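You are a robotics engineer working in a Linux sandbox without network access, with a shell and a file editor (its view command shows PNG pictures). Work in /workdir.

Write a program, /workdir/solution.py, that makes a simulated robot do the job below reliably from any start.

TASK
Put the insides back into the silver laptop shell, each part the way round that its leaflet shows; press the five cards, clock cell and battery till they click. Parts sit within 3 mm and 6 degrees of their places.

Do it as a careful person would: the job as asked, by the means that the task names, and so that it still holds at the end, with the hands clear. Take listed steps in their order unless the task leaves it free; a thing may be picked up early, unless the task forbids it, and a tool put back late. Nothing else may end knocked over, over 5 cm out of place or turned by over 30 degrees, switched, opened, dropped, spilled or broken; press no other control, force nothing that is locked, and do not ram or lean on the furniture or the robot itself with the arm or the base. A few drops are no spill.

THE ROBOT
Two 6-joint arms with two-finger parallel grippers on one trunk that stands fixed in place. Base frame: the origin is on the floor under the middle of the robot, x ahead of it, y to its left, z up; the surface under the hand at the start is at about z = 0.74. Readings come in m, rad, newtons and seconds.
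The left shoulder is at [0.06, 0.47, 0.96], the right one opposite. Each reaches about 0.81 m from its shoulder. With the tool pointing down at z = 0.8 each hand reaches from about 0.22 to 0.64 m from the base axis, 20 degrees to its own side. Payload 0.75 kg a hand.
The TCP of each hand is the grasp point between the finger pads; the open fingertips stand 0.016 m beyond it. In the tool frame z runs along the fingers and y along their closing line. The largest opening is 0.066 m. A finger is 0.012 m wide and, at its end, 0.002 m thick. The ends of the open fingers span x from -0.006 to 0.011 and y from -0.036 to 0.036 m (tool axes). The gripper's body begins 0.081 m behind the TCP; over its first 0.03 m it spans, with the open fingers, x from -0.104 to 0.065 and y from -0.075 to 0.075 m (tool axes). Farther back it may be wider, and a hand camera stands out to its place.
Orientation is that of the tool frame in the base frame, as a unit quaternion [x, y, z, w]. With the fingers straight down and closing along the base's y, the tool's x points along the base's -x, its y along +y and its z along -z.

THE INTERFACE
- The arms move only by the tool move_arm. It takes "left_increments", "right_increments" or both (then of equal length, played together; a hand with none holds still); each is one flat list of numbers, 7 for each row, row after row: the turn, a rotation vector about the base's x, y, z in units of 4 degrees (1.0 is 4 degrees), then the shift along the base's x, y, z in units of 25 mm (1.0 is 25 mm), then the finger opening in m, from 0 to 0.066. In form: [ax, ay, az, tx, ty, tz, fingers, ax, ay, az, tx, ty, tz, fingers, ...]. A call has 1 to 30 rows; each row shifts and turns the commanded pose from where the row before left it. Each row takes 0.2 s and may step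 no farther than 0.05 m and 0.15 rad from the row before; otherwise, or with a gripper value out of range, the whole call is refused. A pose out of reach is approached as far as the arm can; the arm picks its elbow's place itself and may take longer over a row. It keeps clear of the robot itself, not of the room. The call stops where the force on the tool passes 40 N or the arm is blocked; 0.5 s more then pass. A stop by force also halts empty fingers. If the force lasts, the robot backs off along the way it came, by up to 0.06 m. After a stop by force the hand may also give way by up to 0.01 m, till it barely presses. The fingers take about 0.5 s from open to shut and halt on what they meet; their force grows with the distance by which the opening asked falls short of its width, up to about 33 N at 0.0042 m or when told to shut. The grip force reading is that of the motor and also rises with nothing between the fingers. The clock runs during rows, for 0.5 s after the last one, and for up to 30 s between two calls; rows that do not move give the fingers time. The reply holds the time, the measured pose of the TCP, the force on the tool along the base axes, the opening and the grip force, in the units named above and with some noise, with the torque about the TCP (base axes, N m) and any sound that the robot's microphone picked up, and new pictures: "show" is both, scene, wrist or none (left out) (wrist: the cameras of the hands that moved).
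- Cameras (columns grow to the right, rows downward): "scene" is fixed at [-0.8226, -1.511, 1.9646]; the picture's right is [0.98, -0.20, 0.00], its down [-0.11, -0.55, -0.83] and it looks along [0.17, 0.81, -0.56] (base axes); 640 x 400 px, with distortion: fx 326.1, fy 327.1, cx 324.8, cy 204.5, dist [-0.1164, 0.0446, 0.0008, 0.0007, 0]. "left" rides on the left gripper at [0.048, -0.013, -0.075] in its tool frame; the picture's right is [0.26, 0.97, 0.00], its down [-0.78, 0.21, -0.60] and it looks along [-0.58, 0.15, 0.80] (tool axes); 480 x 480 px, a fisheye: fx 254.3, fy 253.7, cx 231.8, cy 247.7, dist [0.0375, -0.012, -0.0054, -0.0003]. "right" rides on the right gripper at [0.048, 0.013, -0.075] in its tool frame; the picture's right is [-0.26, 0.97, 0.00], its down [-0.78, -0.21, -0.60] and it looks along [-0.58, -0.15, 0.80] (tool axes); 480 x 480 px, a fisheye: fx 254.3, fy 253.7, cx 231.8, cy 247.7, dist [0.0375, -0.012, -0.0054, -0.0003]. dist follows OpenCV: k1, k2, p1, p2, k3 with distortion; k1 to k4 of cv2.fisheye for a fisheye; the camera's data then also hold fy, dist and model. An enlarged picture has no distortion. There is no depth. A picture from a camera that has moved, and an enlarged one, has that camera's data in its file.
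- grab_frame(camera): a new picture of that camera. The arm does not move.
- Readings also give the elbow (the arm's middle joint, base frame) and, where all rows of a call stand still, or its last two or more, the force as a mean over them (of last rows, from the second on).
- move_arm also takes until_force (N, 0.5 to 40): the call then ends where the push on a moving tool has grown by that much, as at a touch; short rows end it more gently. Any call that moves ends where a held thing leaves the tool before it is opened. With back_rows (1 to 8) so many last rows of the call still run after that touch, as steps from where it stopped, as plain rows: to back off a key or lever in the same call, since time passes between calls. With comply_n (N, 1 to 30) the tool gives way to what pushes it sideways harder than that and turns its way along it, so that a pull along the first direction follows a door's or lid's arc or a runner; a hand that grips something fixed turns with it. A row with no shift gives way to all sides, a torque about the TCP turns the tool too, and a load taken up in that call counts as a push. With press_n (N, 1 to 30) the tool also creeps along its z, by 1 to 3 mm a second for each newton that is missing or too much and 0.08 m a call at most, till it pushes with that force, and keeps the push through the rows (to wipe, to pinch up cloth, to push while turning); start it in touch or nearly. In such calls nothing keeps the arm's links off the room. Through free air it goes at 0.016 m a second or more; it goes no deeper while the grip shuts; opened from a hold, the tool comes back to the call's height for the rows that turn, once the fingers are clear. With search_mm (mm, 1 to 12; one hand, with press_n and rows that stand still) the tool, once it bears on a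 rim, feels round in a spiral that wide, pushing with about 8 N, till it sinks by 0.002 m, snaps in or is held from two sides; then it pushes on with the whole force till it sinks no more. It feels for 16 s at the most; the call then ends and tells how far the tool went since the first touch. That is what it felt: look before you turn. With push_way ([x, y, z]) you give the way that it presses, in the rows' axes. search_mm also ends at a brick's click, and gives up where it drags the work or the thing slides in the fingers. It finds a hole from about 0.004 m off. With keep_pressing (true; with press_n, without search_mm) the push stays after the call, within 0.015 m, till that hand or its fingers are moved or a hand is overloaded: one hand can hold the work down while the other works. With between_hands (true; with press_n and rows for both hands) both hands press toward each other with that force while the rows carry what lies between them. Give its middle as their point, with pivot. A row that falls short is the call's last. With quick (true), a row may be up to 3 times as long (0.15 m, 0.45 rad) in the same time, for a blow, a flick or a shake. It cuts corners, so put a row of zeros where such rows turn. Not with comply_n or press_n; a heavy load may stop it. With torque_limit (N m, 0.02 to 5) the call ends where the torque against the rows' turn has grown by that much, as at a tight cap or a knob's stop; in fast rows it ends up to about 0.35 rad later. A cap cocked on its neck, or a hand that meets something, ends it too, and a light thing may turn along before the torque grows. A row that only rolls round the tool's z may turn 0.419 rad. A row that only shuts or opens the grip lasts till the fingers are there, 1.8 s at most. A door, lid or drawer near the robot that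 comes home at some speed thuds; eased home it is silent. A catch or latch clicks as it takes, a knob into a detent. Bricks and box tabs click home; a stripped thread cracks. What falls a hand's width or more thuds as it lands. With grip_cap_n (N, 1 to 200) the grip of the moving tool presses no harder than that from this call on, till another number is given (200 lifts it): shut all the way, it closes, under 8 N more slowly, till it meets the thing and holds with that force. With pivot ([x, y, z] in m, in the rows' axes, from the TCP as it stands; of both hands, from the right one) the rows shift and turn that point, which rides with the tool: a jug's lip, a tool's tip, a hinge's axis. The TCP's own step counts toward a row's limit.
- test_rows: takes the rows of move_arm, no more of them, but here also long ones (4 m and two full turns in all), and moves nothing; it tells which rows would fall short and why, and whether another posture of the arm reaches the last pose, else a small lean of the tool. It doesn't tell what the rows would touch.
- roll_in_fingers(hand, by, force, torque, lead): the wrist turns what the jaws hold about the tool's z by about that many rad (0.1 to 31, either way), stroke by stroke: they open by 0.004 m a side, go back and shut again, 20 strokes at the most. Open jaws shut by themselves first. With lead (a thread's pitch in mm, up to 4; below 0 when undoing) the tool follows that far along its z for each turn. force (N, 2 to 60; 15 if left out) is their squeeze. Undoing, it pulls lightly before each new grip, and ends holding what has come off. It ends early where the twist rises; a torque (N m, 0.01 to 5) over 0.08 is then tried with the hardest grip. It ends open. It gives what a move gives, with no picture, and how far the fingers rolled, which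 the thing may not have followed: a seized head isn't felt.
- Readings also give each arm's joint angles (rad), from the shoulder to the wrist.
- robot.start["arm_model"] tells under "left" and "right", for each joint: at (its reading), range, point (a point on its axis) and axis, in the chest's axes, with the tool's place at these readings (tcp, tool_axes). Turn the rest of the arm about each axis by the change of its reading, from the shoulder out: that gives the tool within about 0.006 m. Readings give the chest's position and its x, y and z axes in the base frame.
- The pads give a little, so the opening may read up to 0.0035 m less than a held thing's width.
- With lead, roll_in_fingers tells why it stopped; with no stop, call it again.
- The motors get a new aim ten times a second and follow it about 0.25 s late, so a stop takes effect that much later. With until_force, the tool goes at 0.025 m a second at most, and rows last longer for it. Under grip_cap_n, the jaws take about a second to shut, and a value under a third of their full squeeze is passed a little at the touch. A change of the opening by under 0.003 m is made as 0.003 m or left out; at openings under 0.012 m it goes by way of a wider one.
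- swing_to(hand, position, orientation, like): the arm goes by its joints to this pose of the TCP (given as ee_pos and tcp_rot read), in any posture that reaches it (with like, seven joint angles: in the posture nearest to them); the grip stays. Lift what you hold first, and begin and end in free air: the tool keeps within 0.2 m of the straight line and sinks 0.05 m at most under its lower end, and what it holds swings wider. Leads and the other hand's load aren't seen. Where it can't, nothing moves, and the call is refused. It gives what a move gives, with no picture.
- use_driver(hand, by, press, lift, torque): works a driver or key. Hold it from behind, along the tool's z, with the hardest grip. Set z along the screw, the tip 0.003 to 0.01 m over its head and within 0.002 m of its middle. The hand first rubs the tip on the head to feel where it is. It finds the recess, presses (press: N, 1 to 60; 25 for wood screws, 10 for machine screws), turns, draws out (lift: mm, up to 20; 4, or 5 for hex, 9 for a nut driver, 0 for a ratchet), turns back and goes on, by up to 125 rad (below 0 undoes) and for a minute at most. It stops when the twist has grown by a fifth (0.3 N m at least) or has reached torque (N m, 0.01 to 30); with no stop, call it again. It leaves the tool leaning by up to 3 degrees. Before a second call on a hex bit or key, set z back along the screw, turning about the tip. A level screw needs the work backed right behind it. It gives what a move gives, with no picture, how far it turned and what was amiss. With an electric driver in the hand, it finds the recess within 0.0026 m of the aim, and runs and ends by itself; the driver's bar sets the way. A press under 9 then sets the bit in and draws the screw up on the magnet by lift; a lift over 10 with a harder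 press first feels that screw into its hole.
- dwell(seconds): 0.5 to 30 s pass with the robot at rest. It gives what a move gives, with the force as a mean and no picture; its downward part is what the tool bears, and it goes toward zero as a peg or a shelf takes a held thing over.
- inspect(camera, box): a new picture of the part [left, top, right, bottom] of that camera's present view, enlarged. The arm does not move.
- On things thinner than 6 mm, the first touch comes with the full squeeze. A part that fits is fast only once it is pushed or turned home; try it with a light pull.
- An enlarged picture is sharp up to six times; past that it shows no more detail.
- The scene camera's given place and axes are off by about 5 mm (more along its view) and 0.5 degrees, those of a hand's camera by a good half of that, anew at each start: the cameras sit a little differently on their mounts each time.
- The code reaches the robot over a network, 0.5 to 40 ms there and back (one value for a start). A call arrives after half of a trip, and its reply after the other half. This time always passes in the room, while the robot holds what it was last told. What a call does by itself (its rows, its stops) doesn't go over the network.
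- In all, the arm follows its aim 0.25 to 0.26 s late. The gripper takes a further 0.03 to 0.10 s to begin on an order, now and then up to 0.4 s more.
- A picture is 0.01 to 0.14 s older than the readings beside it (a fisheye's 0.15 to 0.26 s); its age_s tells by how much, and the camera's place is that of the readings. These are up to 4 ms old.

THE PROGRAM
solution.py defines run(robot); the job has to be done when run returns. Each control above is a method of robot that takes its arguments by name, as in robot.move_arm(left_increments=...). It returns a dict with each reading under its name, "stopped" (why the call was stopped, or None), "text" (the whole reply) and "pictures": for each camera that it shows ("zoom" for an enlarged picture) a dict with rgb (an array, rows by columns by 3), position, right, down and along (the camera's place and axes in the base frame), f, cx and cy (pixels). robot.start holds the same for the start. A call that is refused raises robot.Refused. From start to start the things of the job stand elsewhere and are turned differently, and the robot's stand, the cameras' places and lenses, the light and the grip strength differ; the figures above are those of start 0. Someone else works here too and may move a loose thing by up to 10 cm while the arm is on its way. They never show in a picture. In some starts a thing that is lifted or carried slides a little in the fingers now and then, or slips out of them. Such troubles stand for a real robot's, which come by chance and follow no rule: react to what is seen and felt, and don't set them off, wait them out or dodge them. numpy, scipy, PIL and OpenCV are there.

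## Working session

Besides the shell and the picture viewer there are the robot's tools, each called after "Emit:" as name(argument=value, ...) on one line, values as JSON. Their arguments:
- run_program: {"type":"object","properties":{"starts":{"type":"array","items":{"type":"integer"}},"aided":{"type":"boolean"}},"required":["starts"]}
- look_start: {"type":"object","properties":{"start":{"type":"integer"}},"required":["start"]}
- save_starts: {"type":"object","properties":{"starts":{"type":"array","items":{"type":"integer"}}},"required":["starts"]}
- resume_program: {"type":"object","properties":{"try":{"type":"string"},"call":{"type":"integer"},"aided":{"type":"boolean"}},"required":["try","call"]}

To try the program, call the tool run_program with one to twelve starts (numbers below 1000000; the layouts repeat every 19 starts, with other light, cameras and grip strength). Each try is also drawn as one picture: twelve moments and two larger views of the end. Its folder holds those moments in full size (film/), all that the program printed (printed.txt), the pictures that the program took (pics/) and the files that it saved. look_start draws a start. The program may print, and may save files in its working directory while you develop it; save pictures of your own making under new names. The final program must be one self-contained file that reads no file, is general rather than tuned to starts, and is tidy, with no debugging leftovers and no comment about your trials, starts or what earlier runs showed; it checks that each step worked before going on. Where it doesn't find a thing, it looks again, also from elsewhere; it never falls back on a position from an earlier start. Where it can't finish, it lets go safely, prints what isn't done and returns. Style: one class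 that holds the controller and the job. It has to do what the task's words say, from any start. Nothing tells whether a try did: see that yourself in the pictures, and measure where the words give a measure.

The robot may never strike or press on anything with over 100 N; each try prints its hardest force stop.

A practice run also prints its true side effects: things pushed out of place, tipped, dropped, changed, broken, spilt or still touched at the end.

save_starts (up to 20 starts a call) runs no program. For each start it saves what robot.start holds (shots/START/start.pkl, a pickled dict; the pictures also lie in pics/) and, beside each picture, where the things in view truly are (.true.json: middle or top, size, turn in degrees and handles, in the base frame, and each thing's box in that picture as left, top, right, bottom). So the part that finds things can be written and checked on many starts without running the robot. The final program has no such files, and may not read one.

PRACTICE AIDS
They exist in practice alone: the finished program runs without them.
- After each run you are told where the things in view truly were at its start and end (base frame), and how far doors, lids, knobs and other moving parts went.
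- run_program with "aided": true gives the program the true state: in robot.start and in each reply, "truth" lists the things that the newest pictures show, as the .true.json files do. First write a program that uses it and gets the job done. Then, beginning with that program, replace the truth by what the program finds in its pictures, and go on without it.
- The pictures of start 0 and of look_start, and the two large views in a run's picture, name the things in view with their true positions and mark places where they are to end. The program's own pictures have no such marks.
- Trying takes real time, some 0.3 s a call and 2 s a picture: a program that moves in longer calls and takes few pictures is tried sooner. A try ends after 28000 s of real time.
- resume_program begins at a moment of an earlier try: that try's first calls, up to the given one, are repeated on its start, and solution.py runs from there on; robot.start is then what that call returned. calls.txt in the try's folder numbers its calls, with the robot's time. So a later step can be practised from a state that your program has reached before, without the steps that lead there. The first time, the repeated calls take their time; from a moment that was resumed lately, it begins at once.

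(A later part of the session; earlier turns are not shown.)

```bash
cd /workdir && cat src/p_plan.py src/q_handle.py
```

```text
    # Planning.

    def strain(self, hand, tips, blind=False):
        """How awkward poses are for an arm and for its camera; infinite where it cannot take them."""
        above = flat(0, 0, .03) @ tips
        spare = np.minimum(leeway(self.solve(hand, tips)), leeway(self.solve(hand, above)) + .05)
        slant = np.arccos(tips[..., 2, :3] @ unit(LENS[hand]))
        cost = .08 / np.maximum(spare, .01) + np.square(np.maximum(0, slant / DEG - 40) / 15)
        return np.where((spare > .05) & (blind | (slant < 63 * DEG)) & self.allowed(hand, tips), cost, np.inf)

    def crowding(self, part, place, options):
        """The cost of each grip on a part at a place, from the room that the fingers have there."""
        room = clearance(apply(place, options.points), self.things(part))
        return np.where(room > .1 * MM, .8 * MM / (np.maximum(room, 0) + .5 * MM), np.inf)

    def strains(self, places, options):
        """The strain by place, hand and grip."""
        return np.stack([self.strain(hand, places[..., None, :, :] @ options.tips, options.rough) for hand in HANDS], -2)

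    def efforts(self, part, place, options):
        return self.strains(place, options) + self.crowding(part, place, options)

    def free_places(self, part):
        """Poses where a part could be put down for a while, on the mat or on the shell's floor."""
        spots = [(x, y, 0) for x in np.arange(-.45, .46, .03) for y in np.arange(-.33, .34, .03) if abs(x) > .2 or abs(y) > .14]
        spots += [(x, y, .004) for x in np.arange(-.16, .17, .02) for y in np.arange(-.093, .1, .0155)]
        spots = [spot for spot in spots for x, y, _ in [apply(self.shell.pose, spot)]
                 if .245 < x < .68 and cv2.pointPolygonTest(self.mat, (x, y), True) > .045]
        places = self.shell.pose @ np.array([flat(*spot, yaw * DEG) for spot in spots for yaw in range(0, 360, 30)])
        points = apply(places, footprint(part.solids, max(.008, norm(corners(part.solids)).max() / 5))) - UP * .02
        fittings = SimpleNamespace(solids=self.shell.solids[1:], pose=self.shell.pose)
        free = clearance(points, [fittings, *self.things(part, self.shell)]) > .007
        return places[free & ((np.repeat(np.array(spots)[:, 2], 12) > 0) | (clearance(points, [self.shell]) > .007))]

    def tow_path(self, part, place):
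        return np.array([nudged(part.pose, difference(place, part.pose) * share) for share in (.15, .4, .7, 1)])

    def tow_places(self, part):
        """Poses that a part can be dragged to in a straight line."""
        paths = np.array([self.tow_path(part, nudged(part.pose, (x, y, 0, 0, 0, yaw * DEG))) for x in np.arange(-.14, .03, .02)
                          for y in np.arange(-.24, .25, .03) for yaw in range(-60, 61, 15)])
        points = apply(paths, footprint(part.solids, .02)) - UP * .02
        return paths[clearance(points, self.things(part)).min(1) > .006, -1]

    def route(self, part, options, taking, away=None):
        """The cheapest next leg of a part's way: a hand, a grip, and the place to put it down at (None for its own).
        With `away` it is only to be put aside, far from that point."""
        rough, homes = options.rough[0], [part.home @ flat(0, 0, 0, yaw * DEG) for yaw in EQUAL_TURNS.get(part.kind, [0])]
        aside, towed, detour = rough or away is not None, rough and part.kind in TOWING, 6 if part.kind in THIN else 3
        costs = taking + np.array([self.efforts(part, part.base.pose @ home, options) for home in homes]) + (np.inf if aside else 0)
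        turned, hand, grip = np.unravel_index(costs.argmin(), costs.shape)
        best = SimpleNamespace(cost=costs.min(), hand=HANDS[hand], grip=grip, relay=None, home=homes[turned])
        places = [] if best.cost < detour + 2 else self.tow_places(part) if towed else self.free_places(part)
        if away is not None:
            places = places[(norm(places[:, :3, 3] - away) > .27) & (places[:, 2, 3] < self.table + .002)]
        if len(places):
            later = grips(part.kind)
            giving = np.min([self.efforts(part, part.base.pose @ home, later) for home in homes], 0)
            giving = np.minimum(giving, 8 if aside and np.isfinite(giving).any() else np.inf) + later.costs
            hopes = np.concatenate([(self.strains(some, options) + taking).min((1, 2)) + (self.strains(some, later) + giving).min((1, 2))
                                    for some in np.array_split(places, len(places) // 40 + 1)])
            for count, index in enumerate(np.argsort(hopes)[:300]):
                if hopes[index] + detour >= best.cost or count > 20 and best.relay is not None:
                    break
                place = places[index]
                costs = taking + self.efforts(part, shifted(place, UP * 1.5 * MM * (part.kind in THIN)), options)
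                cost = costs.min() + (self.efforts(part, place, later) + giving).min() + detour
                if cost < best.cost:
                    hand, grip = np.unravel_index(costs.argmin(), costs.shape)
                    best = SimpleNamespace(cost=cost, hand=HANDS[hand], grip=grip, relay=place)
        best.tip, best.width, best.rough, best.towed = options.tips[best.grip], options.widths[best.grip], rough, towed
        return best

    def plan(self, part, away=None):
        """How to take a part and where to, if at all. One that cannot be pinched well is first brought nearer with a rough grip."""
        for rough in (False, True):
            options = grips(part.kind, rough)
            taking = self.efforts(part, part.pose, options) + options.costs
            keep = np.flatnonzero(np.isfinite(taking).any(0))
            if len(keep):
                options = SimpleNamespace(**{key: values[keep] for key, values in vars(options).items()})
                leg = self.route(part, options, taking[:, keep], away)
                if np.isfinite(leg.cost):
                    return leg

    # Taking parts and putting them down.

    def middle(self, part, place=None):
        return apply(part.pose if place is None else place, UP * part.solids[0].high)

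    def span(self, part):
        return .03 + 2 * norm(corners(part.solids)[:, :2]).max()

    def examine(self, part, wish=None):
        """Takes a close look at a part where it is thought to be; gives the view if it is there."""
        views = self.masked([self.look(self.middle(part), self.span(part) + .08 * bool(part.lying), wish=wish)], part)
        found = self.recognise(part.kind, part.pose, views, .012 if part.kind in PLATES else .005, refit)
        if found.quality > .55:
            self.update(part, found.pose)
            return views[0]

    def update(self, thing, place):
        """Notes a new pose of a thing, and of the parts that it holds."""
        change = place @ inverse(thing.pose)
        for member in self.assembly(thing):
            member.pose = squared(change @ member.pose)

    def locate(self, part):
        """Finds a part: where it was last seen, else round about there, else anywhere on the table."""
        if part.pose is not None and (self.examine(part) or part.lying and self.examine(part, (60, 10))):
            return
        if part.lying:
            self.flatten(part, part.lying.pose)
        if part.pose is not None and self.spot(part, [self.overview(*part.pose[:2, 3])]) and self.examine(part):
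            return
        self.sweep()
        if part.pose is None or not self.examine(part):
            part.pose = None
            raise RuntimeError('it was not found')

    def pair_off(self, part):
        """Of two like parts that are both loose, gives each the place that is its own or, if they are alike, the nearer one."""
        twins = [other for other in self.parts if other.kind == part.kind and not other.placed and other.pose is not None]
        if len(twins) < 2:
            return
        if part.kind == 'hinge':
            swap = 0
            for wish in (0, 5), (70, 15), (-70, 15):
                for twin, sign in zip(twins, (1, -1)):
                    view = self.examine(twin, wish)
                    if view:
                        swap += sign * handedness(view, twin.pose)
                    else:
                        self.locate(twin)
                if abs(swap) > 4:
                    break
        else:
            first, second = ((twin.base.pose @ twin.home - twin.pose)[:2, 3] for twin in twins)
            apart = (twins[0].pose - twins[1].pose)[:2, 3]
            swap = -apart @ (first - second + apart) * (part.kind == 'speaker')
        if swap > 0:
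            twins[0].pose, twins[1].pose = twins[1].pose, twins[0].pose

    def follow_shell(self, point):
        """Measures the shell near a point; where it has moved far, finds it anew."""
        try:
            self.register(self.shell, self.look(point, .24))
        except RuntimeError:
            before = self.shell.pose
            view = self.look(before[:3, 3], .46)
            for _, x, y, yaw in search('shell', survey(view, view.point, .36, .003), 3):
                self.update(self.shell, flat(x, y, 0, wrap(2 * (yaw - yaw_of(before))) / 2) @ pose(UP * self.table, before[:3, :3]))
                with suppress(RuntimeError):
                    self.register(self.shell, view)
                    return
            self.update(self.shell, before)

    def register(self, base, view, without=None):
        """Measures the shell or the board, with all that it holds, afresh in a view; gives its pose as it appears there."""
        members, before = self.assembly(base, without), base.pose
        focus = before @ pose(apply(inverse(before), view.point) * (1, 1, 0))
        solids = [solid for member in members for solid in moved(member.solids, inverse(focus) @ member.pose)
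                  if solid.outline.min(0).max() < view.size and solid.outline.max(0).min() > -view.size]
        for error in (2 * MM, 8 * MM):
            found = fit(solids, focus, self.masked([view], *members), [error, error, .0015, .006, .006, 6 * error], 2 * error)
            if found.quality > .5 and found.count > 25:
                break
        else:
            raise RuntimeError('the %s is not where it was' % base.kind)
        change = inverse(focus) @ found.pose
        self.update(self.shell, focus @ flat(*change[:2, 3], 0, yaw_of(change)) @ inverse(focus) @ self.shell.pose)
        return found.pose @ inverse(focus) @ before

    def pinch(self, hand, part):
        self.play(hand, [], opening=0, wait=1, grip_cap_n=HANDLING[part.kind].squeeze)
        return self.reading[hand + '_finger_gap']

    def measure_hold(self, hand, error):
        """Looks how the held part lies in the fingers."""
        hold, tip = self.held[hand], self.tip(hand)
        view = self.snapshot(hand, self.middle(hold.part, tip @ hold.place), self.span(hold.part))
        found = refit(hold.part.solids, tip @ hold.place, [view], doubts(hold.part.kind, error, error, .08, .08), 2 * error)
        if found.quality > .45:
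            hold.place = inverse(tip) @ found.pose
        elif not hold.part.lying:
            raise RuntimeError('it is not in the fingers as it should be')

    def pick(self, part, leg):
        hand = leg.hand
        gaps = np.minimum(leg.width + MM * np.array([14, 10, 7, 5, 3.5]), WIDEST)
        rooms = clearance(apply(part.pose @ leg.tip, np.array([gripper(gap) for gap in gaps])) + UP * 2 * MM, self.things(part), 1.5 * MM)
        opening = max(gaps[rooms.argmax()], .012)
        depth = min(corners(part.solids)[:, 2].max() - leg.tip[2, 3], .014)
        self.travel(hand, shifted(part.pose @ leg.tip, UP * (depth + .014)), opening=opening, wait=3)
        view = self.snapshot(hand, self.middle(part), self.span(part))
        found = refit(part.solids, part.pose, self.masked([view], part), doubts(part.kind, .003, .002, .02, .04))
        if found.quality > (.35 if part.lying else .5):
            self.update(part, found.pose)
        elif not leg.rough:
            raise RuntimeError('it has moved')
        goal = part.pose @ leg.tip
        touch = self.hover(hand, shifted(goal, UP * max(depth + .003, .006)))
        stop = -2.5 * MM * (part.kind in CARDS and part.pose[2, 3] < self.table + PEDESTAL - 3 * MM)
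        height = self.lower(hand, goal, stop, depth if opening < leg.width + .006 else -2 * MM, touch)
        if not stop - MM < height < 2.5 * MM:
            self.hop(hand, goal, 3 * MM)
            self.lower(hand, goal, stop, -2 * MM, touch)
        gap = self.pinch(hand, part)
        if not max(.002, leg.width - (.025 if leg.rough else .008)) < gap < leg.width + .005:
            self.release(hand, opening)
            raise RuntimeError('the fingers missed it')
        place = inverse(self.tip(hand)) @ part.pose
        place[1, 3] = inverse(leg.tip)[1, 3]
        self.held[hand], part.placed = SimpleNamespace(part=part, place=place, width=min(leg.width, gap + .0035)), False

    def lose(self, hand):
        hold, self.held[hand] = self.held[hand], None
        place = self.tip(hand) @ hold.place
        hold.part.pose = flat(*place[:2, 3], self.surface(place[:3, 3], hold.part), yaw_of(place))
        raise RuntimeError('it slipped out of the fingers')

    def release(self, hand, opening=None):
        """Opens the fingers a little and draws them up."""
        hold, self.held[hand] = self.held[hand], None
        if hold:
            hold.part.pose = self.tip(hand) @ hold.place
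        self.play(hand, [], opening=opening or max(hold.width + .0035, .012), wait=2, grip_cap_n=200)
        tip = self.tip(hand)
        self.move(hand, shifted(tip, UP * .006), pace=.002)
        self.move(hand, self.raised(hand, self.tip(hand), tip[2, 3] + .03), pace=.01)

    def put_down(self, hand, place):
        part, tip = self.held[hand].part, place @ inverse(self.held[hand].place)
        self.travel(hand, shifted(tip, UP * .012))
        self.lower(hand, place, -.01, 0, self.hover(hand, shifted(tip, UP * .005)))
        self.release(hand)
        if part.lying:
            part.pose = flat(*part.pose[:2, 3], place[2, 3], yaw_of(part.pose))

    def insert(self, hand, home):
        """Brings the held part over its place, lines the two up by sight and feels it in."""
        hold = self.held[hand]
        part, handling = hold.part, HANDLING[hold.part.kind]
        target, part.clicks = part.base.pose @ home, self.clicks
        self.travel(hand, shifted(target @ inverse(hold.place), UP * .026), wait=3)
        self.measure_hold(hand, .002)
        view = self.snapshot(hand, target[:3, 3], max(self.span(part) + .04, .13))
        view = hide(view, [apply(self.tip(hand) @ hold.place, corners([solid])) for solid in part.solids])
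        goal = self.register(part.base, view) @ home
        touch = self.hover(hand, shifted(goal @ inverse(hold.place), UP * (handling.rim + 4.5 * MM)))
        height = top = self.lower(hand, goal, -.004, handling.rim, touch)
        depth, overhang = handling.rim - handling.drop, -apply(inverse(hold.place), gripper(hold.width))[:, 2].min()
        for count in range(1, 13):
            if height < max(handling.drop + .35 * depth, overhang + .9 * MM) or height < top - .7 * depth:
                break
            spot = nudged(goal, .3 * MM * np.sqrt(count) * np.array([np.cos(2.4 * count), np.sin(2.4 * count), 0, 0, 0, 0]))
            self.hop(hand, spot, 3.5 * MM)
            top, height = max(top, height), self.lower(hand, spot, -.004, height, touch)
        if part.lying:
            self.lay_down(hand)
        else:
            self.release(hand)

    def inspect(self, part):
        """Looks at a part and at what it sits on; tells whether it is in its place.
        A small part that will not click takes two views to show its height and tilt."""
        views, miss, play = [], inverse(part.base.pose @ part.home) @ part.pose, 1.25 if part.placed else 1
        seats = [flat(0, 0, 0, yaw * DEG) for yaw in EQUAL_TURNS.get(part.kind, [0])]
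        seat = min(seats, key=lambda seat: abs(yaw_of(inverse(seat) @ miss)))
        for wish in None, (90, 20):
            view = self.look(self.middle(part), self.span(part) + .03, wish=wish)
            local = self.register(part.base, view, part)
            views += self.masked([view], part)
            views[-1].camera = inverse(local @ part.home) @ view.camera
            fits = [method(part.solids, guess, views, doubts(part.kind, .003, .003, .08, .08), .005)
                    for method, guess in ((fit, seat), (refit, miss))]
            found = max(fits, key=lambda found: found.quality * found.count)
            miss = found.pose if found.quality > .5 else miss
            askew = abs(yaw_of(inverse(seat) @ miss)) * (part.kind != 'cell')
            height = apply(miss, level(part.solids[0], 0))[:, 2].max()
            part.placed = (found.quality > .5 and norm(miss[:2, 3]) < 2.2 * MM * play and askew < 4 * DEG * play
                           and height < (5.8 if part.kind == 'battery' else 3.2) * MM * play)
            if part.placed and part.kind in (*CLICKING, *PLATES, 'board') or found.quality > .75 and norm(miss[:2, 3]) > 4 * MM:
                break
        self.update(part, part.base.pose @ part.home @ (flat(*miss[:2, 3], 0, yaw_of(miss)) if part.placed else miss))
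        return part.placed

    def loose(self, without):
        return [part for part in self.parts if part is not without and not part.placed and part.pose is not None]

    def put_aside(self, part, point):
        self.locate(part)
        if part.kind not in PINCHES:
            raise RuntimeError('the %s is in its way' % part.kind)
        self.fetch(part, point)

    def make_room(self, part):
        """Puts aside the loose part that lies nearest to one that is hemmed in."""
        point = part.pose[:3, 3]
        others = [other for other in self.loose(part) if other.kind in PINCHES and norm(other.pose[:3, 3] - point) < .24]
        if not others:
            raise RuntimeError('there is no way to bring it to its place')
        self.put_aside(min(others, key=lambda other: norm(other.pose[:3, 3] - point)), point)

    def clear_place(self, part):
        """Puts aside the loose parts that lie where one belongs."""
        own = part.lying or part
        home = part.base.pose @ own.home
        for other in self.loose(part):
            if clearance(apply(home, footprint(own.solids))[None] - UP * .02, [other])[0] < -2 * MM:
                self.put_aside(other, home[:3, 3])

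    def fetch(self, part, away=None):
        """One leg of a part's way: takes it and puts it in its place or, failing that, somewhere better."""
        leg = self.plan(part, away)
        if not leg:
            if away is not None:
                raise RuntimeError('the %s is in its way' % part.kind)
            return self.make_room(part)
        self.pick(part, leg)
        hand, hold = leg.hand, self.held[leg.hand]
        if leg.towed:
            self.move(hand, *flat(0, 0, .004) @ self.tow_path(part, leg.relay) @ inverse(hold.place), pace=.008)
            return self.release(hand)
        self.move(hand, shifted(self.tip(hand), UP * .02), pace=.005)
        if not leg.rough:
            self.measure_hold(hand, .003)
            options = ways(part.kind, [shifted(inverse(hold.place), UP * .9 * MM)], [hold.width], [0])
            leg = self.route(part, options, np.where(np.array(HANDS) == hand, 0, np.inf)[:, None], away)
        if not np.isfinite(leg.cost):
            self.put_down(hand, part.pose)
        elif leg.relay is not None:
            self.put_down(hand, leg.relay)
        else:
            self.insert(hand, leg.home)
            self.inspect(part)

    def press(self, part):
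        """Presses a part down with the shut fingers, harder and harder, until it clicks."""
        options = [part.pose @ pose(UP * corners(part.solids)[:, 2].max(), tool_axes(heading * DEG, lean * DEG))
                   for heading in range(0, 360, 30) for lean in range(-18, 49, 6)]
        tips = np.array([shifted(tip, UP * abs(tip[2, 0]) * 5 * MM) for tip in options])
        free = clearance(apply(tips, gripper(0)), self.things(part)) > 2 * MM
        costs = np.array([self.strain(hand, tips) + 4 * tips[:, 2, 0] ** 2 + np.where(free, 0, np.inf) for hand in HANDS])
        if not np.isfinite(costs).any():
            raise RuntimeError('it cannot be reached to press it')
        hand, tip = HANDS[costs.argmin() // len(tips)], tips[costs.argmin() % len(tips)]
        self.travel(hand, shifted(tip, UP * .02), opening=0, grip_cap_n=10)
        self.hover(hand, shifted(tip, UP * .003))
        for force in (8, 13, 19, 25, 30):
            stopped = self.send(hand, [self.aim[hand]] * 8, dict(press_n=force, push_way=[0, 0, -1]))
            part.clicked = self.clicks > part.clicks
            if stopped or part.clicked:
                break
        self.move(hand, shifted(self.tip(hand), UP * .02), pace=.005)
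        if not part.clicked:
            raise RuntimeError('it did not click')
```

```bash
cd /workdir && cat src/r_plates.py src/z_job.py; cat dev/dbg.py dev/job.py dev/full1.py dev/mk.sh
```

```text
    # The caddy and the drive.

    def easiest(self, part, paths, costs, gap, margin):
        """Out of some paths for the fingertips, the easiest that an arm can follow without touching other things."""
        totals = []
        for hand in HANDS:
            smooth = np.abs(np.diff(self.solve(hand, paths), axis=1)).max((1, 2)) < 1.2
            totals.append(np.where(smooth, self.strain(hand, paths).mean(1) + costs, np.inf))
        for index in np.argsort(totals, axis=None)[:np.isfinite(totals).sum()]:
            hand, choice = divmod(index, len(paths))
            if clearance(apply(paths[choice], gripper(gap)), self.things(part), margin).min() >= margin:
                return SimpleNamespace(hand=HANDS[hand], choice=choice, path=paths[choice], cost=totals[hand][choice], gap=gap)

    def floor_plan(self, part):
        """A function that tells how far points x + i y lie from other things, and one that tells how far from the mat's edge."""
        step, maps = .002, np.zeros((2, 900, 900), np.uint8)
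        for thing in self.things(part):
            for solid in thing.solids:
                cv2.fillConvexPoly(maps[0], np.int32(np.rint((apply(thing.pose, level(solid, 0))[:, :2] + (0, .9)) / step)), 1)
        cv2.fillConvexPoly(maps[1], np.int32((self.mat + (0, .9)) / step), 1)
        maps = [cv2.distanceTransform(mask, cv2.DIST_L2, 5) * step for mask in (1 - maps[0], maps[1])]
        return [lambda points, image=image: image[tuple(np.clip(np.rint(np.array([points.imag + .9, points.real]) / step), 0, 899).astype(int))]
                for image in maps]

    def berths(self, part):
        """Poses along the shell's rim where a plate can be tipped up, each with the easiest way to do that."""
        (length, _, _), (paths, costs), found = PLATES[part.kind], levers(part.kind, 15), []
        paths = np.concatenate([flat(-.006, 0, 0) @ paths[:, :1], paths], 1)
        for side, (out, along) in enumerate([(.185, .1225), (.1225, .185)] * 2):
            for across in np.arange(.004 - along, along - .004, .012):
                place, grip = (self.shell.pose @ flat(0, 0, 0, side * np.pi / 2) @ flat(-out - length / 2, y, 0)
                               for y in (across, np.clip(across, .028 - along, along - .028)))
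                if clearance(apply(place, footprint(part.solids))[None], self.things(part, self.shell))[0] > .004:
                    way = self.easiest(part, grip @ paths, costs, WIDEST, 1.5 * MM)
                    if way:
                        way.place, way.grip, way.cost = place, grip, way.cost + 4 * max(0, abs(across) + .06 - along) / .06
                        found.append(way)
        return found

    def pushing(self, part, side, places, heights):
        """The easiest way, if any, to push a plate toward a side, through poses that are turned to that side."""
        length, _, gap = halves(part.kind, side)
        rears = np.array([places[0] @ flat(-.005, 0, 0), *places]) @ flat(-length, 0, 0)
        for shut in (False, True)[:1 + (norm(rears[-1, :3, 3] - rears[0, :3, 3]) < .09)]:
            tips, costs = pushers(part.kind, heights, shut)
            way = self.easiest(part, rears @ tips[:, None], costs, 0 if shut else gap, .6 * MM)
            if way:
                way.places = places
                return way

    def next_push(self, part, berths):
        """The first of the fewest steady pushes that take a plate to a berth, from a search over places scattered on the mat."""
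        room, inland = self.floor_plan(part)
        outline = np.concatenate([np.linspace(a, b, 8, endpoint=False) for a, b in pairwise(
            np.array([(1, 1), (-1, 1), (-1, -1), (1, -1), (1, 1)]) * PLATES[part.kind][:2] / 2 @ (1, 1j))])
        known = np.array([(complex(*place[:2, 3]), yaw_of(place)) for place in (part.pose, *(berth.place for berth in berths))])
        random = np.random.default_rng(0).random((3, 90000))
        nodes = np.c_[.15 + .55 * random[0] + 1.4j * (random[1] - .5), 2 * np.pi * random[2]]
        edge = .3 * PLATES[part.kind][0]
        nodes = nodes[inland(nodes[:, 0]) > edge]
        for point in outline:
            nodes = nodes[room(nodes[:, 0] + np.exp(1j * nodes[:, 1]) * point) > .007]
        detour = np.abs(nodes[:, 0] - known[0, 0]) + np.abs(nodes[:, :1] - known[1:, 0]).min(1)
        nodes = np.vstack([known, nodes[np.argsort(detour * random[0, :len(nodes)] ** .3)[:2000]]])
        ends = np.array([berth.cost / 3 for berth in berths])
        remaining = np.r_[0, ends, 1 + (3 * np.abs(nodes[len(known):, :1] - known[1:, 0]) + ends).min(1)]

        tips = np.concatenate([pushers(part.kind, (4.5,), shut)[0] for shut in (False, True)])
        places = level_poses(nodes[:, 0], np.exp(1j * nodes[:, 1]), self.table)[:, None]
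        able = np.array([np.hstack([self.allowed(hand, places @ flat(0, 0, 0, side * np.pi / 2) @ flat(-halves(part.kind, side)[0], 0, 0) @ tips)
                                    for hand in HANDS]) for side in range(4)])
        queue, firsts, waiting = [(0, 0, 0, 0)], [None] * len(nodes), np.ones(len(nodes), bool)
        while queue:
            _, cost, here, before = heappop(queue)
            if not waiting[here]:
                continue
            way, angle = twist(nodes[before], nodes[here])
            side, across, _ = thrust(part.kind, way, angle)
            positions, headings = glide(nodes[before], way, angle, np.linspace(0, 1, int(abs(way) / .012) + 2))
            push = here and self.pushing(part, side, level_poses(positions, headings * 1j ** side, self.table) @ flat(0, across, 0), (4.5, 7))
            if push is None:
                continue
            firsts[here], waiting[here] = firsts[before] or push, False
            if 0 < here < len(known):
                return firsts[here]
            way, angle = twist(nodes[here], nodes)
            side, across, slip = thrust(part.kind, way, angle)
            totals = cost + 1 + 3 * np.abs(way) + .5 * slip ** 2
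            near = np.flatnonzero((slip < 1) & (np.abs(way) < .2) & waiting)
            near = near[(able[side[near], here] & able[side[near], near]).any(1)]
            positions, headings = glide(nodes[here], way[near], angle[near], np.linspace(0, 1, 11))
            rooms = room(positions[..., None] + headings[..., None] * outline).min(2)
            free = ((rooms >= np.minimum(np.linspace(rooms[:, 0], rooms[:, -1], 11).T - .002, .005)).all(1) & (rooms[:, 1:-2] > 0).all(1)
                    & (inland(positions) >= np.minimum(inland(positions[:, :1]), .9 * edge)).all(1))
            for index in near[free]:
                heappush(queue, (totals[index] + remaining[index], totals[index], index, here))

    def shove(self, part, way):
        hand, first, places = way.hand, way.path[0], way.places
        self.travel(hand, shifted(first, UP * .025), opening=way.gap, grip_cap_n=200)
        touch = self.hover(hand, shifted(first, UP * .012))
        if self.lower(hand, first, 0, -1, touch) > 3 * MM:
            self.withdraw(hand)
            raise RuntimeError('the fingers met something beside it')
        self.move(hand, *way.path[1:], pace=.007, push=.7 * places[len(places) // 2, :3, 0], free=False)
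        self.withdraw(hand, -.004 * places[-1, :3, 0])
        self.update(part, places[-1] @ inverse(places[0]) @ part.pose)

    def withdraw(self, hand, back=(0, 0, 0)):
        tip = shifted(self.tip(hand), back)
        self.move(hand, shifted(tip, UP * .004), self.raised(hand, tip, tip[2, 3] + .03), pace=.006)

    def stand_up(self, part, berth):
        """Presses a plate against the shell with one finger's pad and tips it up on to its foot."""
        hand, ahead = berth.hand, berth.place[:3, 0]
        path = berth.grip @ levers(part.kind, 2)[0][berth.choice]
        offset = (part.pose - berth.place)[:3, 3] * (1, 1, 0)
        path = flat(*(offset - ahead * (offset @ ahead))) @ path
        first = shifted(path[0], ahead * (offset @ ahead - .006))
        self.travel(hand, shifted(first, UP * .025), opening=WIDEST, grip_cap_n=200)
        self.lower(hand, first, 0, -1, self.hover(hand, shifted(first, UP * .012)))
        self.move(hand, path[0], pace=.003, push=2 * ahead, free=False, wait=2)
        miss = (self.tip(hand) - path[0])[:3, 3]
        if abs(miss @ ahead) > .007:
            self.withdraw(hand, -.004 * ahead)
            raise RuntimeError('it does not lie against the shell')
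        angles = np.radians(np.arange(2, 91, 2))[:, None]
        along, onward = ahead * np.cos(angles) - UP * np.sin(angles), ahead * np.sin(angles) + UP * np.cos(angles)
        push = along * np.interp(angles, np.radians([0, 60, 80, 90]), [3.5, 6, 5, 2]) + onward * np.cos(angles)
        self.play(hand, [self.solve(hand, shifted(tip, miss * (1, 1, 0))) for tip in path[1:]], push=push, free=False, wait=2)
        self.move(hand, shifted(self.tip(hand), UP * .012), pace=.002)
        self.withdraw(hand)
        kind, lying = part.kind, flat(*offset) @ berth.place
        part.lying = SimpleNamespace(kind=kind, solids=part.solids, home=part.home, pose=lying)
        part.kind = 'upright ' + kind
        part.solids = SHAPES[part.kind]
        part.home = part.home @ flat(-SHORT[kind], 0, 0) @ tipped(kind, SLANT) @ upright(kind)
        part.pose = shifted(lying, -ahead * (offset @ ahead + PLATES[kind][2])) @ tipped(kind, np.pi / 2) @ upright(kind)
        before = self.shell.pose
        self.follow_shell(part.pose[:3, 3] + .1 * ahead)
        part.pose = self.shell.pose @ inverse(before) @ part.pose

    def flatten(self, part, place):
        vars(part).update(vars(part.lying), pose=place, lying=None)

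    def lay_down(self, hand):
        """With a plate's foot on the ground, lets its other end down on the lower finger and draws that out from under it."""
        hold, tip, gap = self.held[hand], self.tip(hand), .05
        part, kind = hold.part, hold.part.lying.kind
        place = tip @ hold.place @ inverse(upright(kind)) @ inverse(tipped(kind, SLANT))
        place = flat(*place[:2, 3], self.table + .004, yaw_of(place)) @ flat(min(SHORT[kind], .006), 0, 0)
        paths, costs = [], []
        for side, lean, last in product(SIDES, (0, 15, -15, 30), np.arange(2, 22, 1.5)):
            axes = turn([0, SLANT - np.pi / 2, 0]) @ tool_axes(side * np.pi / 2, lean * DEG)
            under = turn([0, SLANT, 0]) @ (.013, 0, gap / 2)
            way = [pose(apply(tipped(kind, angle), (-PLATES[kind][0] / 2, 0, 0)) + under, axes) for angle in np.radians(np.linspace(26, last, 5))]
            paths.append(place @ np.array(way + [shifted(way[-1], (-out, 0, 0)) for out in (.008, .016, .024)]))
            costs.append(last / 3 + 4 * norm(turn_vector(paths[-1][0, :3, :3] @ tip[:3, :3].T)))
        costs = np.where(np.isfinite(self.strain(hand, np.array(paths)).sum(1)), costs, np.inf)
        room = [cost if np.isinf(cost) else cost + 5e3 * (.0015 - clearance(apply(path, gripper(gap)), self.things(), .0015).min())
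                for cost, path in zip(costs, paths)]
        self.held[hand] = None
        self.flatten(part, place)
        self.play(hand, [], opening=gap, wait=3, grip_cap_n=200)
        self.move(hand, *paths[np.argmin(room)], pace=.004)
        self.withdraw(hand)

    def nudge(self, part):
        """Pushes a plate that lies on or near its place toward it, from the side where it stands out most."""
        home, best = part.base.pose @ part.home, []
        if abs(yaw_of(inverse(home) @ part.pose)) > 30 * DEG:
            raise RuntimeError('it lies across the shell')
        for side in range(4):
            frame, (length, width, _) = flat(0, 0, 0, side * np.pi / 2), halves(part.kind, side)
            rear = apply(inverse(home @ frame) @ part.pose @ frame, [(-length, -width, 0), (-length, width, 0)])
            out, across, height = -length - rear[:, 0].min(), rear[:, 1].mean(), max(0, rear[:, 2].mean())
            best.append((min(out, .003) + height / 2, side, home @ frame @ [flat(x, across, height) for x in np.linspace(-out, .002, 5)]))
        way = self.pushing(part, *max(best)[1:], (3, 4, 5, 6, 7, 8))
        if not way:
            raise RuntimeError('the fingers have no room to push it home')
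        self.shove(part, way)

    def coax(self, part):
        """One step for a plate that lies flat."""
        if np.all(np.abs(apply(inverse(self.shell.pose), part.pose[:3, 3])[:2]) < (.185, .1225)):
            self.nudge(part)
            self.inspect(part)
            return
        berths = self.berths(part)
        for berth in berths:
            miss = inverse(berth.place) @ part.pose
            if miss[0, 3] > -.015 and abs(miss[1, 3]) < .007 and abs(yaw_of(miss)) < 6 * DEG:
                return self.stand_up(part, berth)
        way = berths and self.next_push(part, berths)
        return self.shove(part, way) if way else self.make_room(part)

    # The job.

    def done(self, part):
        return part.placed and (part.clicked or part.kind not in CLICKING)

    def let_go(self):
        """Puts down whatever is held, where it was taken from, and lifts the hands."""
        for hand in HANDS:
            with suppress(*self.troubles):
                if self.held[hand]:
                    self.put_down(hand, self.held[hand].part.pose)
            with suppress(*self.troubles):
                if self.held[hand]:
                    self.release(hand)
                elif self.tip(hand)[2, 3] < self.table + .04:
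                    self.withdraw(hand)

    def recover(self, part):
        """After a setback: frees the hands and looks how things stand."""
        self.let_go()
        with suppress(*self.troubles):
            home = (part.base.pose @ part.home)[:3, 3]
            self.follow_shell((self.shell.pose[:3, 3] + 2 * home) / 3)
            if part.pose is not None and not part.lying and norm(part.pose[:2, 3] - home[:2]) < .008:
                self.inspect(part)

    def work_on(self, part):
        """Goes on with one part until it is done or has had too many setbacks."""
        setbacks, (attempts, patience) = 0, (32, 8) if part.kind in PLATES or part.lying else (10, 4)
        for _ in range(attempts):
            try:
                if part.placed and setbacks != 2:
                    self.press(part)
                else:
                    part.trouble = 'it would not go into its place'
                    self.clear_place(part)
                    self.pair_off(part)
                    self.locate(part)
                    (self.coax if part.kind in PLATES else self.fetch)(part)
            except self.troubles as trouble:
                part.trouble, setbacks = str(trouble), setbacks + 1
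                self.recover(part)
            if self.done(part) or setbacks >= patience or part.pose is None:
                return

    def review(self):
        """Looks again at the parts that are neither latched nor covered."""
        for part in self.parts:
            if part.placed and part.kind not in (*CLICKING, *sum(UNDER.values(), [])):
                part.trouble = 'it has not stayed in its place'
                with suppress(*self.troubles):
                    self.inspect(part)

    def assemble(self):
        self.calibrate()
        for _ in range(3):
            self.sweep()
            for part in self.parts:
                if not self.done(part) and all(other.placed for other in self.parts if other.kind in UNDER.get(part.kind, [])):
                    if part.kind == 'caddy':
                        self.sweep()
                    self.work_on(part)
            self.review()
            if all(map(self.done, self.parts)):
                break

    def run(self):
        try:
            self.assemble()
        except self.troubles as trouble:
            print('The work broke off: %s.' % trouble)
        self.let_go()
        for hand in HANDS:
            with suppress(*self.troubles):
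                self.travel(hand, PARKED[hand], opening=WIDEST)
        for part in self.parts:
            if not self.done(part):
                print('Not done: the %s (%s).' % (part.kind, part.trouble))


def run(robot):
    LaptopAssembler(robot).run()

import pickle,time,os,sys,traceback
np.set_printoptions(precision=1,suppress=True,linewidth=220)
LOG=open('log.txt','w');VIEWS=[];NC=[0];VERB=[0];LOC=[0];LIMIT=[1800,700];LAST=[0]
def log(*a): print(NC[0],*a,file=LOG,flush=True)
def pack(v):
    d=dict(vars(v));d.pop('plan',0);d['image']=(np.clip(np.exp(v.image[...,:3])-14+.5,0,255).astype(np.uint8),v.image[...,3]>.5);return d
class Spy:
    def __init__(s,r): s.r=r;s.start=r.start;s.Refused=r.Refused;s.truth=[]
    def __getattr__(s,k):
        def f(**kw):
            if NC[0]>LIMIT[0] or time.process_time()>LIMIT[1]: print('WATCHDOG');raise KeyboardInterrupt
            NC[0]+=1;o=getattr(s.r,k)(**kw);s.truth=o.get('truth') or s.truth
            if o.get('stopped'): log('   STOPPED',o['stopped'])
            for l in o['text'].split('\n'):
                if l.strip() and not l.startswith(('clock','left_','right_','chest ','left joints','right joints','stopped','stops so')) and k not in('inspect','grab_frame'): log('   TEXT',l[:300])
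            return o
        return f
def d6(d): return '[%.1f %.1f %.1f | %.1f %.1f %.1f]'%(*d[:3]*1e3,*d[3:]/DEG)
_fit=fit;QUIET=[0]
def fit(solids,guess,views,doubt,error=4*MM):
    f=LAST[0]=_fit(solids,guess,views,doubt,error)
    if not QUIET[0]:
        k=([k for k,s in SHAPES.items() if len(s)==len(solids) and s[0].high==solids[0].high and np.allclose(np.ptp(s[0].outline,axis=0),np.ptp(solids[0].outline,axis=0))]+['?'])[0]
        log('     fit',k,'q%.2f n%d'%(f.quality,f.count),d6(difference(inverse(guess)@f.pose,np.eye(4))),'z%.1f'%(f.pose[2,3]*1e3-740))
        pickle.dump((NC[0],k,[pack(v) for v in views],solids,guess,f.pose,doubt,error),open('fit%04d_%d.pkl'%(NC[0],len(VIEWS)),'wb'));VIEWS.append(0)
    return f
def trace(a,name,show=None,quiet=False):
    f=getattr(a,name)
    def g(*x,**k):
        log(' >',name,*[getattr(v,'kind',v) for v in x if isinstance(v,str) or hasattr(v,'kind')]) if not show else 0
        QUIET[0]+=quiet
        try: r=f(*x,**k)
        except RuntimeError as e: log('  SETBACK in',name,e);raise
        finally: QUIET[0]-=quiet
        if show and show(r,*x): log('  ',name,show(r,*x))
        return r
    setattr(a,name,g)
def save(a,tag):
    pickle.dump(({k:v for k,v in vars(a).items() if k not in('robot','reading','troubles') and not callable(v)},NC[0]),open('state%04d.pkl'%NC[0],'wb'));log('STATE',tag,'t=%.0f cpu=%.0f'%(a.reading['clock'],time.process_time()))
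def begin(robot,state=None):
    spy=Spy(robot)
    if state:
        d,n=pickle.load(open('/workdir/runs/'+state,'rb'));NC[0]=n
        a=LaptopAssembler(SimpleNamespace(Refused=robot.Refused,start=pickle.load(open('/workdir/shots/0/start.pkl','rb'))));vars(a).update(d);a.robot=spy;a.reading=robot.start
    else: a=LaptopAssembler(spy)
    for p in a.parts: p.solids=SHAPES[p.kind]
    for n in('calibrate','sweep','spot'): trace(a,n,quiet=True)
    for n in('pick','insert','put_down','stand_up','lay_down','nudge','review','follow_shell'): trace(a,n)
    ch=a.chart
    a.chart=lambda V:(pickle.dump(([pack(v) for v in V],NC[0],a.shell.pose,spy.truth),open('V%04d.pkl'%NC[0],'wb')),ch(V))
    lo=a.locate
    def locate(p):
        save(a,p.kind);QUIET[0]+=p.kind not in('hinge','upright caddy','upright drive')
        try: lo(p)
        except RuntimeError as e: log('  SETBACK in locate',e);raise
        finally: QUIET[0]=0
        log('  at',d6(difference(p.pose,flat(0,0,.74))),*[(t['centre'],t['yaw'],t['tilt']) for t in spy.truth if p.kind.split()[-1] in t['name']])
    a.locate=locate
    trace(a,'shove',lambda r,p,w:'%s %.1f to %s'%(w.hand,norm((w.places[-1]-w.places[0])[:3,3])*1e3,d6(difference(p.pose,flat(0,0,.74)))))
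    trace(a,'make_room')
    lg=a.let_go
    a.let_go=lambda:(log('LETGO',traceback.format_exc().strip().split('\n')[-1][:200]),lg())
    trace(a,'route',lambda r,p,*x:'%s c%.1f %s w%.0f tip%s lean%.0f %s'%(p.kind,r.cost,r.hand,r.width*1e3,r.tip[:3,3]*1e3,np.degrees(np.arcsin(r.tip[2,0])),'' if r.relay is None else 'RELAY %s %s'%(d6(difference(r.relay,flat(0,0,.74))),'TOW' if r.towed else 'ROUGH' if r.rough else '')))
    trace(a,'pinch',lambda r,h,p:'gap %.1f F %.1f'%(r*1e3,a.reading[h+'_finger_force']))
    trace(a,'lower',lambda r,h,g,*x:'h %.1f miss %s bear %.1f/%.1f'%(r*1e3,a.steering(h,g)[0]*1e3,a.bearing(h),x[-1]))
    st=a.steering;last=[0]
    def steering(h,g):
        r=st(h,g)
        if VERB[0] and last[0]!=NC[0]: last[0]=NC[0];log('       .',r[0]*1e3,'%.1f'%a.bearing(h))
        return r
    a.steering=steering
    trace(a,'hop',lambda r,h,g,*x:'miss %s'%(a.steering(h,g)[0]*1e3))
    trace(a,'press',lambda r,p:'%s %s'%(p.kind,p.clicked))
    trace(a,'inspect',lambda r,p:'%s %s %s'%(p.kind,r,d6(difference(LAST[0].pose,np.eye(4)))+d6(difference(inverse(p.base.pose@p.home)@p.pose,np.eye(4)))))
    trace(a,'register',lambda r,*x:LOC.__setitem__(0,r) or '')
    return a
def report(a):
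    save(a,'end');print('t=%.0f'%a.reading['clock'],'NOT DONE:',[(p.kind,p.trouble) for p in a.parts if not a.done(p)])
def job(a,parts):
    for p in parts:
        if p.kind=='caddy' and FRESH[0]: a.sweep()
        if not a.done(p): a.work_on(p)
    report(a)
FRESH=[1]
def run(robot):
    a=begin(robot)
    try: a.run()
    except KeyboardInterrupt: pass
    report(a)
cd /workdir; cat src/[a-z]_*.py "$@" > solution.py; python3 -m py_compile solution.py && wc -l solution.py
```

```bash
cd /workdir && for f in runs/*/log.txt; do if grep -q 'left the tool' $f; then echo "== $f"; grep -n -A400 'STOPPED.*left the tool' $f | grep -e 'left the tool' -e '   at ' -e 'not found' | cut -c1-190 | awk '/STOPPED/{n=0} {if(n<2)print; n++}'; fi; done 2>/dev/null | head -90
```

```text
== runs/038_start3/log.txt
182:309    STOPPED stopped in row 3 (left hand): the held thing left the tool; the commanded pose is now the measured one
== runs/045_start3/log.txt
60:413    STOPPED stopped in row 4 (right hand): the held thing left the tool; the commanded pose is now the measured one
== runs/048_start0/log.txt
1729:2732    STOPPED stopped in row 4 (right hand): the held thing left the tool; the commanded pose is now the measured one
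1734-2737   at [311.0 -426.8 1.5 | -0.0 -0.0 -0.2]
== runs/048_start1/log.txt
289:552    STOPPED stopped in row 5 (left hand): the held thing left the tool; the commanded pose is now the measured one
294-557   at [276.8 -26.5 0.8 | 0.9 0.2 -91.9]
== runs/048_start7/log.txt
191:395    STOPPED stopped in row 15 (right hand): the held thing left the tool; the commanded pose is now the measured one
198-403   at [372.3 -223.5 2.4 | -1.2 -0.7 147.8] ([0.531, -0.212, 0.754], -90.0, 0) ([0.373, -0.226, 0.744], 147.0, 5)
215:427    STOPPED stopped in row 5 (right hand): the held thing left the tool; the commanded pose is now the measured one
220-432   at [365.6 -217.8 -0.1 | -0.4 -0.5 152.0] ([0.531, -0.212, 0.754], -90.0, 0) ([0.366, -0.221, 0.741], 152.0, 0)
272:534    STOPPED stopped in row 13 (right hand): the held thing left the tool; the commanded pose is now the measured one
279-542   at [361.5 -263.0 4.3 | 1.8 -0.0 146.4] ([0.362, -0.266, 0.749], 145.0, 14) ([0.415, 0.013, 0.754], -91.0, 0)
299:573    STOPPED stopped in row 29 (right hand): the held thing left the tool; the commanded pose is now the measured one
306-581   at [352.2 -102.8 4.3 | -0.3 -0.5 -168.1] ([0.354, -0.106, 0.745], -168.0, 0) ([0.415, 0.013, 0.754], -91.0, 0)
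329:626    STOPPED stopped in row 5 (left hand): the held thing left the tool; the commanded pose is now the measured one
340-638   at [439.0 -336.6 13.7 | -0.0 -0.0 0.0]
478:879    STOPPED stopped in row 4 (right hand): the held thing left the tool; the commanded pose is now the measured one
492-920   at [378.0 513.0 -0.5 | -0.4 -0.0 6.1] ([0.383, 0.509, 0.745], 6.0, 0)
== runs/049_start7/log.txt
11:397    STOPPED stopped in row 10 (right hand): the held thing left the tool; the commanded pose is now the measured one
31-440   at [530.4 -208.6 13.1 | 0.1 0.1 -89.8] ([0.531, -0.212, 0.754], -90.0, 0) ([0.352, -0.432, 0.741], -105.0, 179)
49:475    STOPPED stopped in row 12 (right hand): the held thing left the tool; the commanded pose is now the measured one
53-481   at [360.3 -447.2 5.4 | -0.3 0.5 35.4] ([0.36, -0.45, 0.747], 35.0, 12) ([0.352, -0.432, 0.741], -107.0, 179)
80:533    STOPPED stopped in row 7 (right hand): the held thing left the tool; the commanded pose is now the measured one
84-539   at [358.6 -350.5 2.2 | -0.3 0.3 71.0] ([0.359, -0.353, 0.745], 71.0, 16) ([0.352, -0.432, 0.741], -107.0, 179)
== runs/052_start5/log.txt
223:591    STOPPED stopped in row 4 (right hand): the held thing left the tool; the commanded pose is now the measured one
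226-594   at [320.3 -240.7 1.3 | -0.1 -0.6 58.1]
296:761    STOPPED stopped in row 4 (right hand): the held thing left the tool; the commanded pose is now the measured one
299-764   at [405.0 -453.6 1.5 | -0.2 0.1 -0.8]
== runs/052_start7/log.txt
117:308    STOPPED stopped in row 4 (right hand): the held thing left the tool; the commanded pose is now the measured one
120-311   at [361.2 -318.7 -0.4 | 0.2 0.3 90.1] ([0.531, -0.212, 0.754], -90.0, 0) ([0.362, -0.322, 0.741], 90.0, 0)
197:505    STOPPED stopped in row 8 (left hand): the held thing left the tool; the commanded pose is now the measured one
200-508   at [244.5 17.5 0.9 | 0.1 0.0 -5.5]
238:627    STOPPED stopped in row 7 (left hand): the held thing left the tool; the commanded pose is now the measured one
241-630   at [437.8 -208.5 13.3 | 0.2 0.5 -89.8]
== runs/053_start2/log.txt
138:266    STOPPED stopped in row 4 (right hand): the held thing left the tool; the commanded pose is now the measured one
143-271   at [583.2 -460.8 15.2 | 0.1 -0.1 0.5] ([0.582, -0.461, 0.755], 1.0, 0)
151:279    STOPPED stopped in row 4 (right hand): the held thing left the tool; the commanded pose is now the measured one
156-284   at [579.3 -460.9 15.3 | -0.1 0.1 0.8] ([0.578, -0.461, 0.755], 1.0, 0)
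429:772    STOPPED stopped in row 8 (right hand): the held thing left the tool; the commanded pose is now the measured one
436-780   at [564.7 -352.2 5.3 | -0.3 0.1 -95.7]
== runs/055_start2/log.txt
1116:1707    STOPPED stopped in row 4 (left hand): the held thing left the tool; the commanded pose is now the measured one
1142-1760   SETBACK in locate it was not found
== runs/056_start10/log.txt
81:181    STOPPED stopped in row 7 (left hand): the held thing left the tool; the commanded pose is now the measured one
88-189   at [265.3 304.5 4.4 | -1.3 -1.6 -89.1] ([0.261, 0.307, 0.756], -89.0, 7) ([0.255, -0.379, 0.744], 66.0, 0)
249:510    STOPPED stopped in row 5 (right hand): the held thing left the tool; the commanded pose is now the measured one
269-554   SETBACK in locate it was not found
== runs/056_start11/log.txt
252:603    STOPPED stopped in row 3 (left hand): the held thing left the tool; the commanded pose is now the measured one
257-608   at [446.7 -265.9 14.6 | -0.0 0.0 0.0]
799:1640    STOPPED stopped in row 7 (left hand): the held thing left the tool; the commanded pose is now the measured one
868-1666   at [670.4 345.4 0.3 | 0.4 0.3 -36.5] ([0.67, 0.336, 0.766], 143.0, 0) ([0.661, 0.447, 0.766], -6.0, 0)
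== runs/056_start3/log.txt
135:256    STOPPED stopped in row 3 (left hand): the held thing left the tool; the commanded pose is now the measured one
157-265   at [535.4 -265.7 13.7 | 0.0 0.3 -91.6] ([0.538, -0.268, 0.754], -92.0, 0)
== runs/056_start9/log.txt
33:93    STOPPED stopped in row 18 (left hand): the held thing left the tool; the commanded pose is now the measured one
43-100   at [453.3 167.3 11.4 | -9.4 -9.8 -91.2] ([0.446, 0.17, 0.756], -91.0, 13)
180:322    STOPPED stopped in row 6 (right hand): the held thing left the tool; the commanded pose is now the measured one
203-366   at [675.0 -293.5 15.0 | 0.0 -0.8 83.7] ([0.66, -0.195, 0.745], 85.0, 161)
407:783    STOPPED stopped in row 4 (right hand): the held thing left the tool; the commanded pose is now the measured one
425-828   at [453.5 525.4 -0.3 | -0.3 -0.2 101.1] ([0.444, 0.527, 0.745], 101.0, 0)
```

```bash
cd /workdir && cat dev/off.py dev/ce.py dev/mo.py dev/sub.py dev/lg.sh dev/s.sh; ls runs | tail -30
```

```text
exec(open('dev/sw.py').read())
exec(''.join(open(f).read() for f in sorted(glob.glob('src/[m-z]_*.py'))))
def offline(start):
    return LaptopAssembler(SimpleNamespace(Refused=KeyError,start=pickle.load(open('shots/%d/start.pkl'%start,'rb'))))
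def draw(a,im,step=.001):
    px=lambda p:np.int32(np.c_[.8-p[:,1],.85-p[:,0]]/step)
    for t in a.things():
        for s in t.solids[:1] if t.kind in('leaflet','shell','board') else t.solids: cv2.polylines(im,[px(apply(t.pose,level(s,s.high)))],True,(255,0,255))
    cv2.polylines(im,[px(a.mat[:,0])],True,(255,255,0));return im
exec(open('dev/off.py').read())
def loadS(r):
    f=sorted(glob.glob(r+'/V*.pkl'))[0]
    V,n,shell,truth=pickle.load(open(f,'rb'));out=[]
    for d in V:
        rgb,m=d['image'];out.append(SimpleNamespace(**{**d,'image':np.dstack([tones(rgb),m.astype(np.float32)])}))
    l=0
    for v in out: l=v.light=daylight(v.image,l)
    return out,n,shell,truth
SETS=sorted({f.rsplit('/',1)[0] for f in glob.glob('runs/*/V*.pkl')})
def setup(r):
    V,n,shell,truth=loadS(r);a=offline(int(r.split('start')[1])%19);a.shell.pose=shell;a.table=shell[2,3]
    for v in V: v.plan=survey(v,v.point,.19,.001)
    a.chart(V);return a,V
# mosaic of sweeps with the charted clutter: python3 dev/mo.py runs/X/V0080.pkl ...
exec(open('dev/ce.py').read())
def loadF(f):
    V,n,shell,truth=pickle.load(open(f,'rb'));out=[]
    for d in V:
        rgb,m=d['image'];out.append(SimpleNamespace(**{**d,'image':np.dstack([tones(rgb),m.astype(np.float32)])}))
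    l=0
    for v in out: l=v.light=daylight(v.image,l)
    return out,n,shell,truth
def mos(V,step=.0015,x1=1.0):
    X,Y=np.meshgrid(np.arange(x1,.12,-step),np.arange(.8,-.72,-step),indexing='ij');P=np.dstack([X,Y,0*X+.748]);best=np.full(X.shape,-9.);out=np.zeros(X.shape+(3,),np.uint8)
    for v in V:
        im=sample(v.image,project(v,P));r=unit(P-v.camera[:3,3]);s=np.where(im[...,3]>.99,-r[...,2],-10);m=s>best;best[m]=s[m];out[m]=np.clip(np.exp(im[m][:,:3])-14,0,255)
    return out
if __name__=='__main__':
    ims=[]
    for f in sys.argv[1:]:
        V,n,shell,truth=loadF(f);a=offline(0);a.shell.pose=shell;a.table=shell[2,3];a.chart(V);im=mos(V)
        px=lambda p:np.int32(np.c_[(.8-p[:,1])/.0015,(1.0-p[:,0])/.0015])
        for t in a.clutter:
            for s in t.solids[:1]+t.solids[-1:]: cv2.polylines(im,[px(s.outline)],True,(255,0,0),1)
        cv2.polylines(im,[px(a.mat[:,0])],True,(0,255,0),1);cv2.putText(im,f,(5,15),0,.5,(255,0,255));ims.append(im)
    cols=2 if len(ims)>2 else 1
    while len(ims)%cols: ims.append(0*ims[0])
    cv2.imwrite('/tmp/a.png',np.vstack([np.hstack(ims[i:i+cols]) for i in range(0,len(ims),cols)])[...,::-1])
def sub(p,*pairs):
    s=open(p).read()
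    for a,b in zip(pairs[::2],pairs[1::2]):
        assert a in s,(p,a)
        s=s.replace(a,b)
    open(p,'w').write(s)
# condensed log
grep -v -e '  fit ' -e '   lower' -e '   hop' -e ' > pick' -e ' > insert' -e '> spot' -e pinch -e STATE -e follow_shell -e 'put_down' -e 'heard: snap' -e 'SETBACK' "/workdir/runs/$1/log.txt" | grep -v -P 'route \S+ c[0-4]\.\d .*lean\S+ $' | awk '{k=$0; sub(/^[0-9]+/,"",k); gsub(/[0-9]/,"",k); if(k!=l || $0!~/TEXT/) print; l=k}' | cut -c1-${2:-130}
# detail of a stretch of a log: s.sh RUN FROM TO [width]
awk -v a=$2 -v b=$3 '$1>=a && $1<=b' /workdir/runs/$1/log.txt | grep -v -e 'fit .* q0\.[0-3]' | awk '{k=$0; sub(/\[.*/,"",k); sub(/q[0-9.]+ n[0-9]+/,"",k); if(k!=l) print; l=k}' | cut -c1-${4:-130}
048_start5
048_start7
049_start7
050_start7
051_start0
052_start5
052_start7
053_start2
053_start4
053_start6
053_start8
054_start13
054_start14
054_start15
054_start16
054_start17
054_start18
054_start19
054_start2
054_start4
054_start6
055_start2
055_start4
056_start10
056_start11
056_start12
056_start3
056_start6
056_start8
056_start9
```

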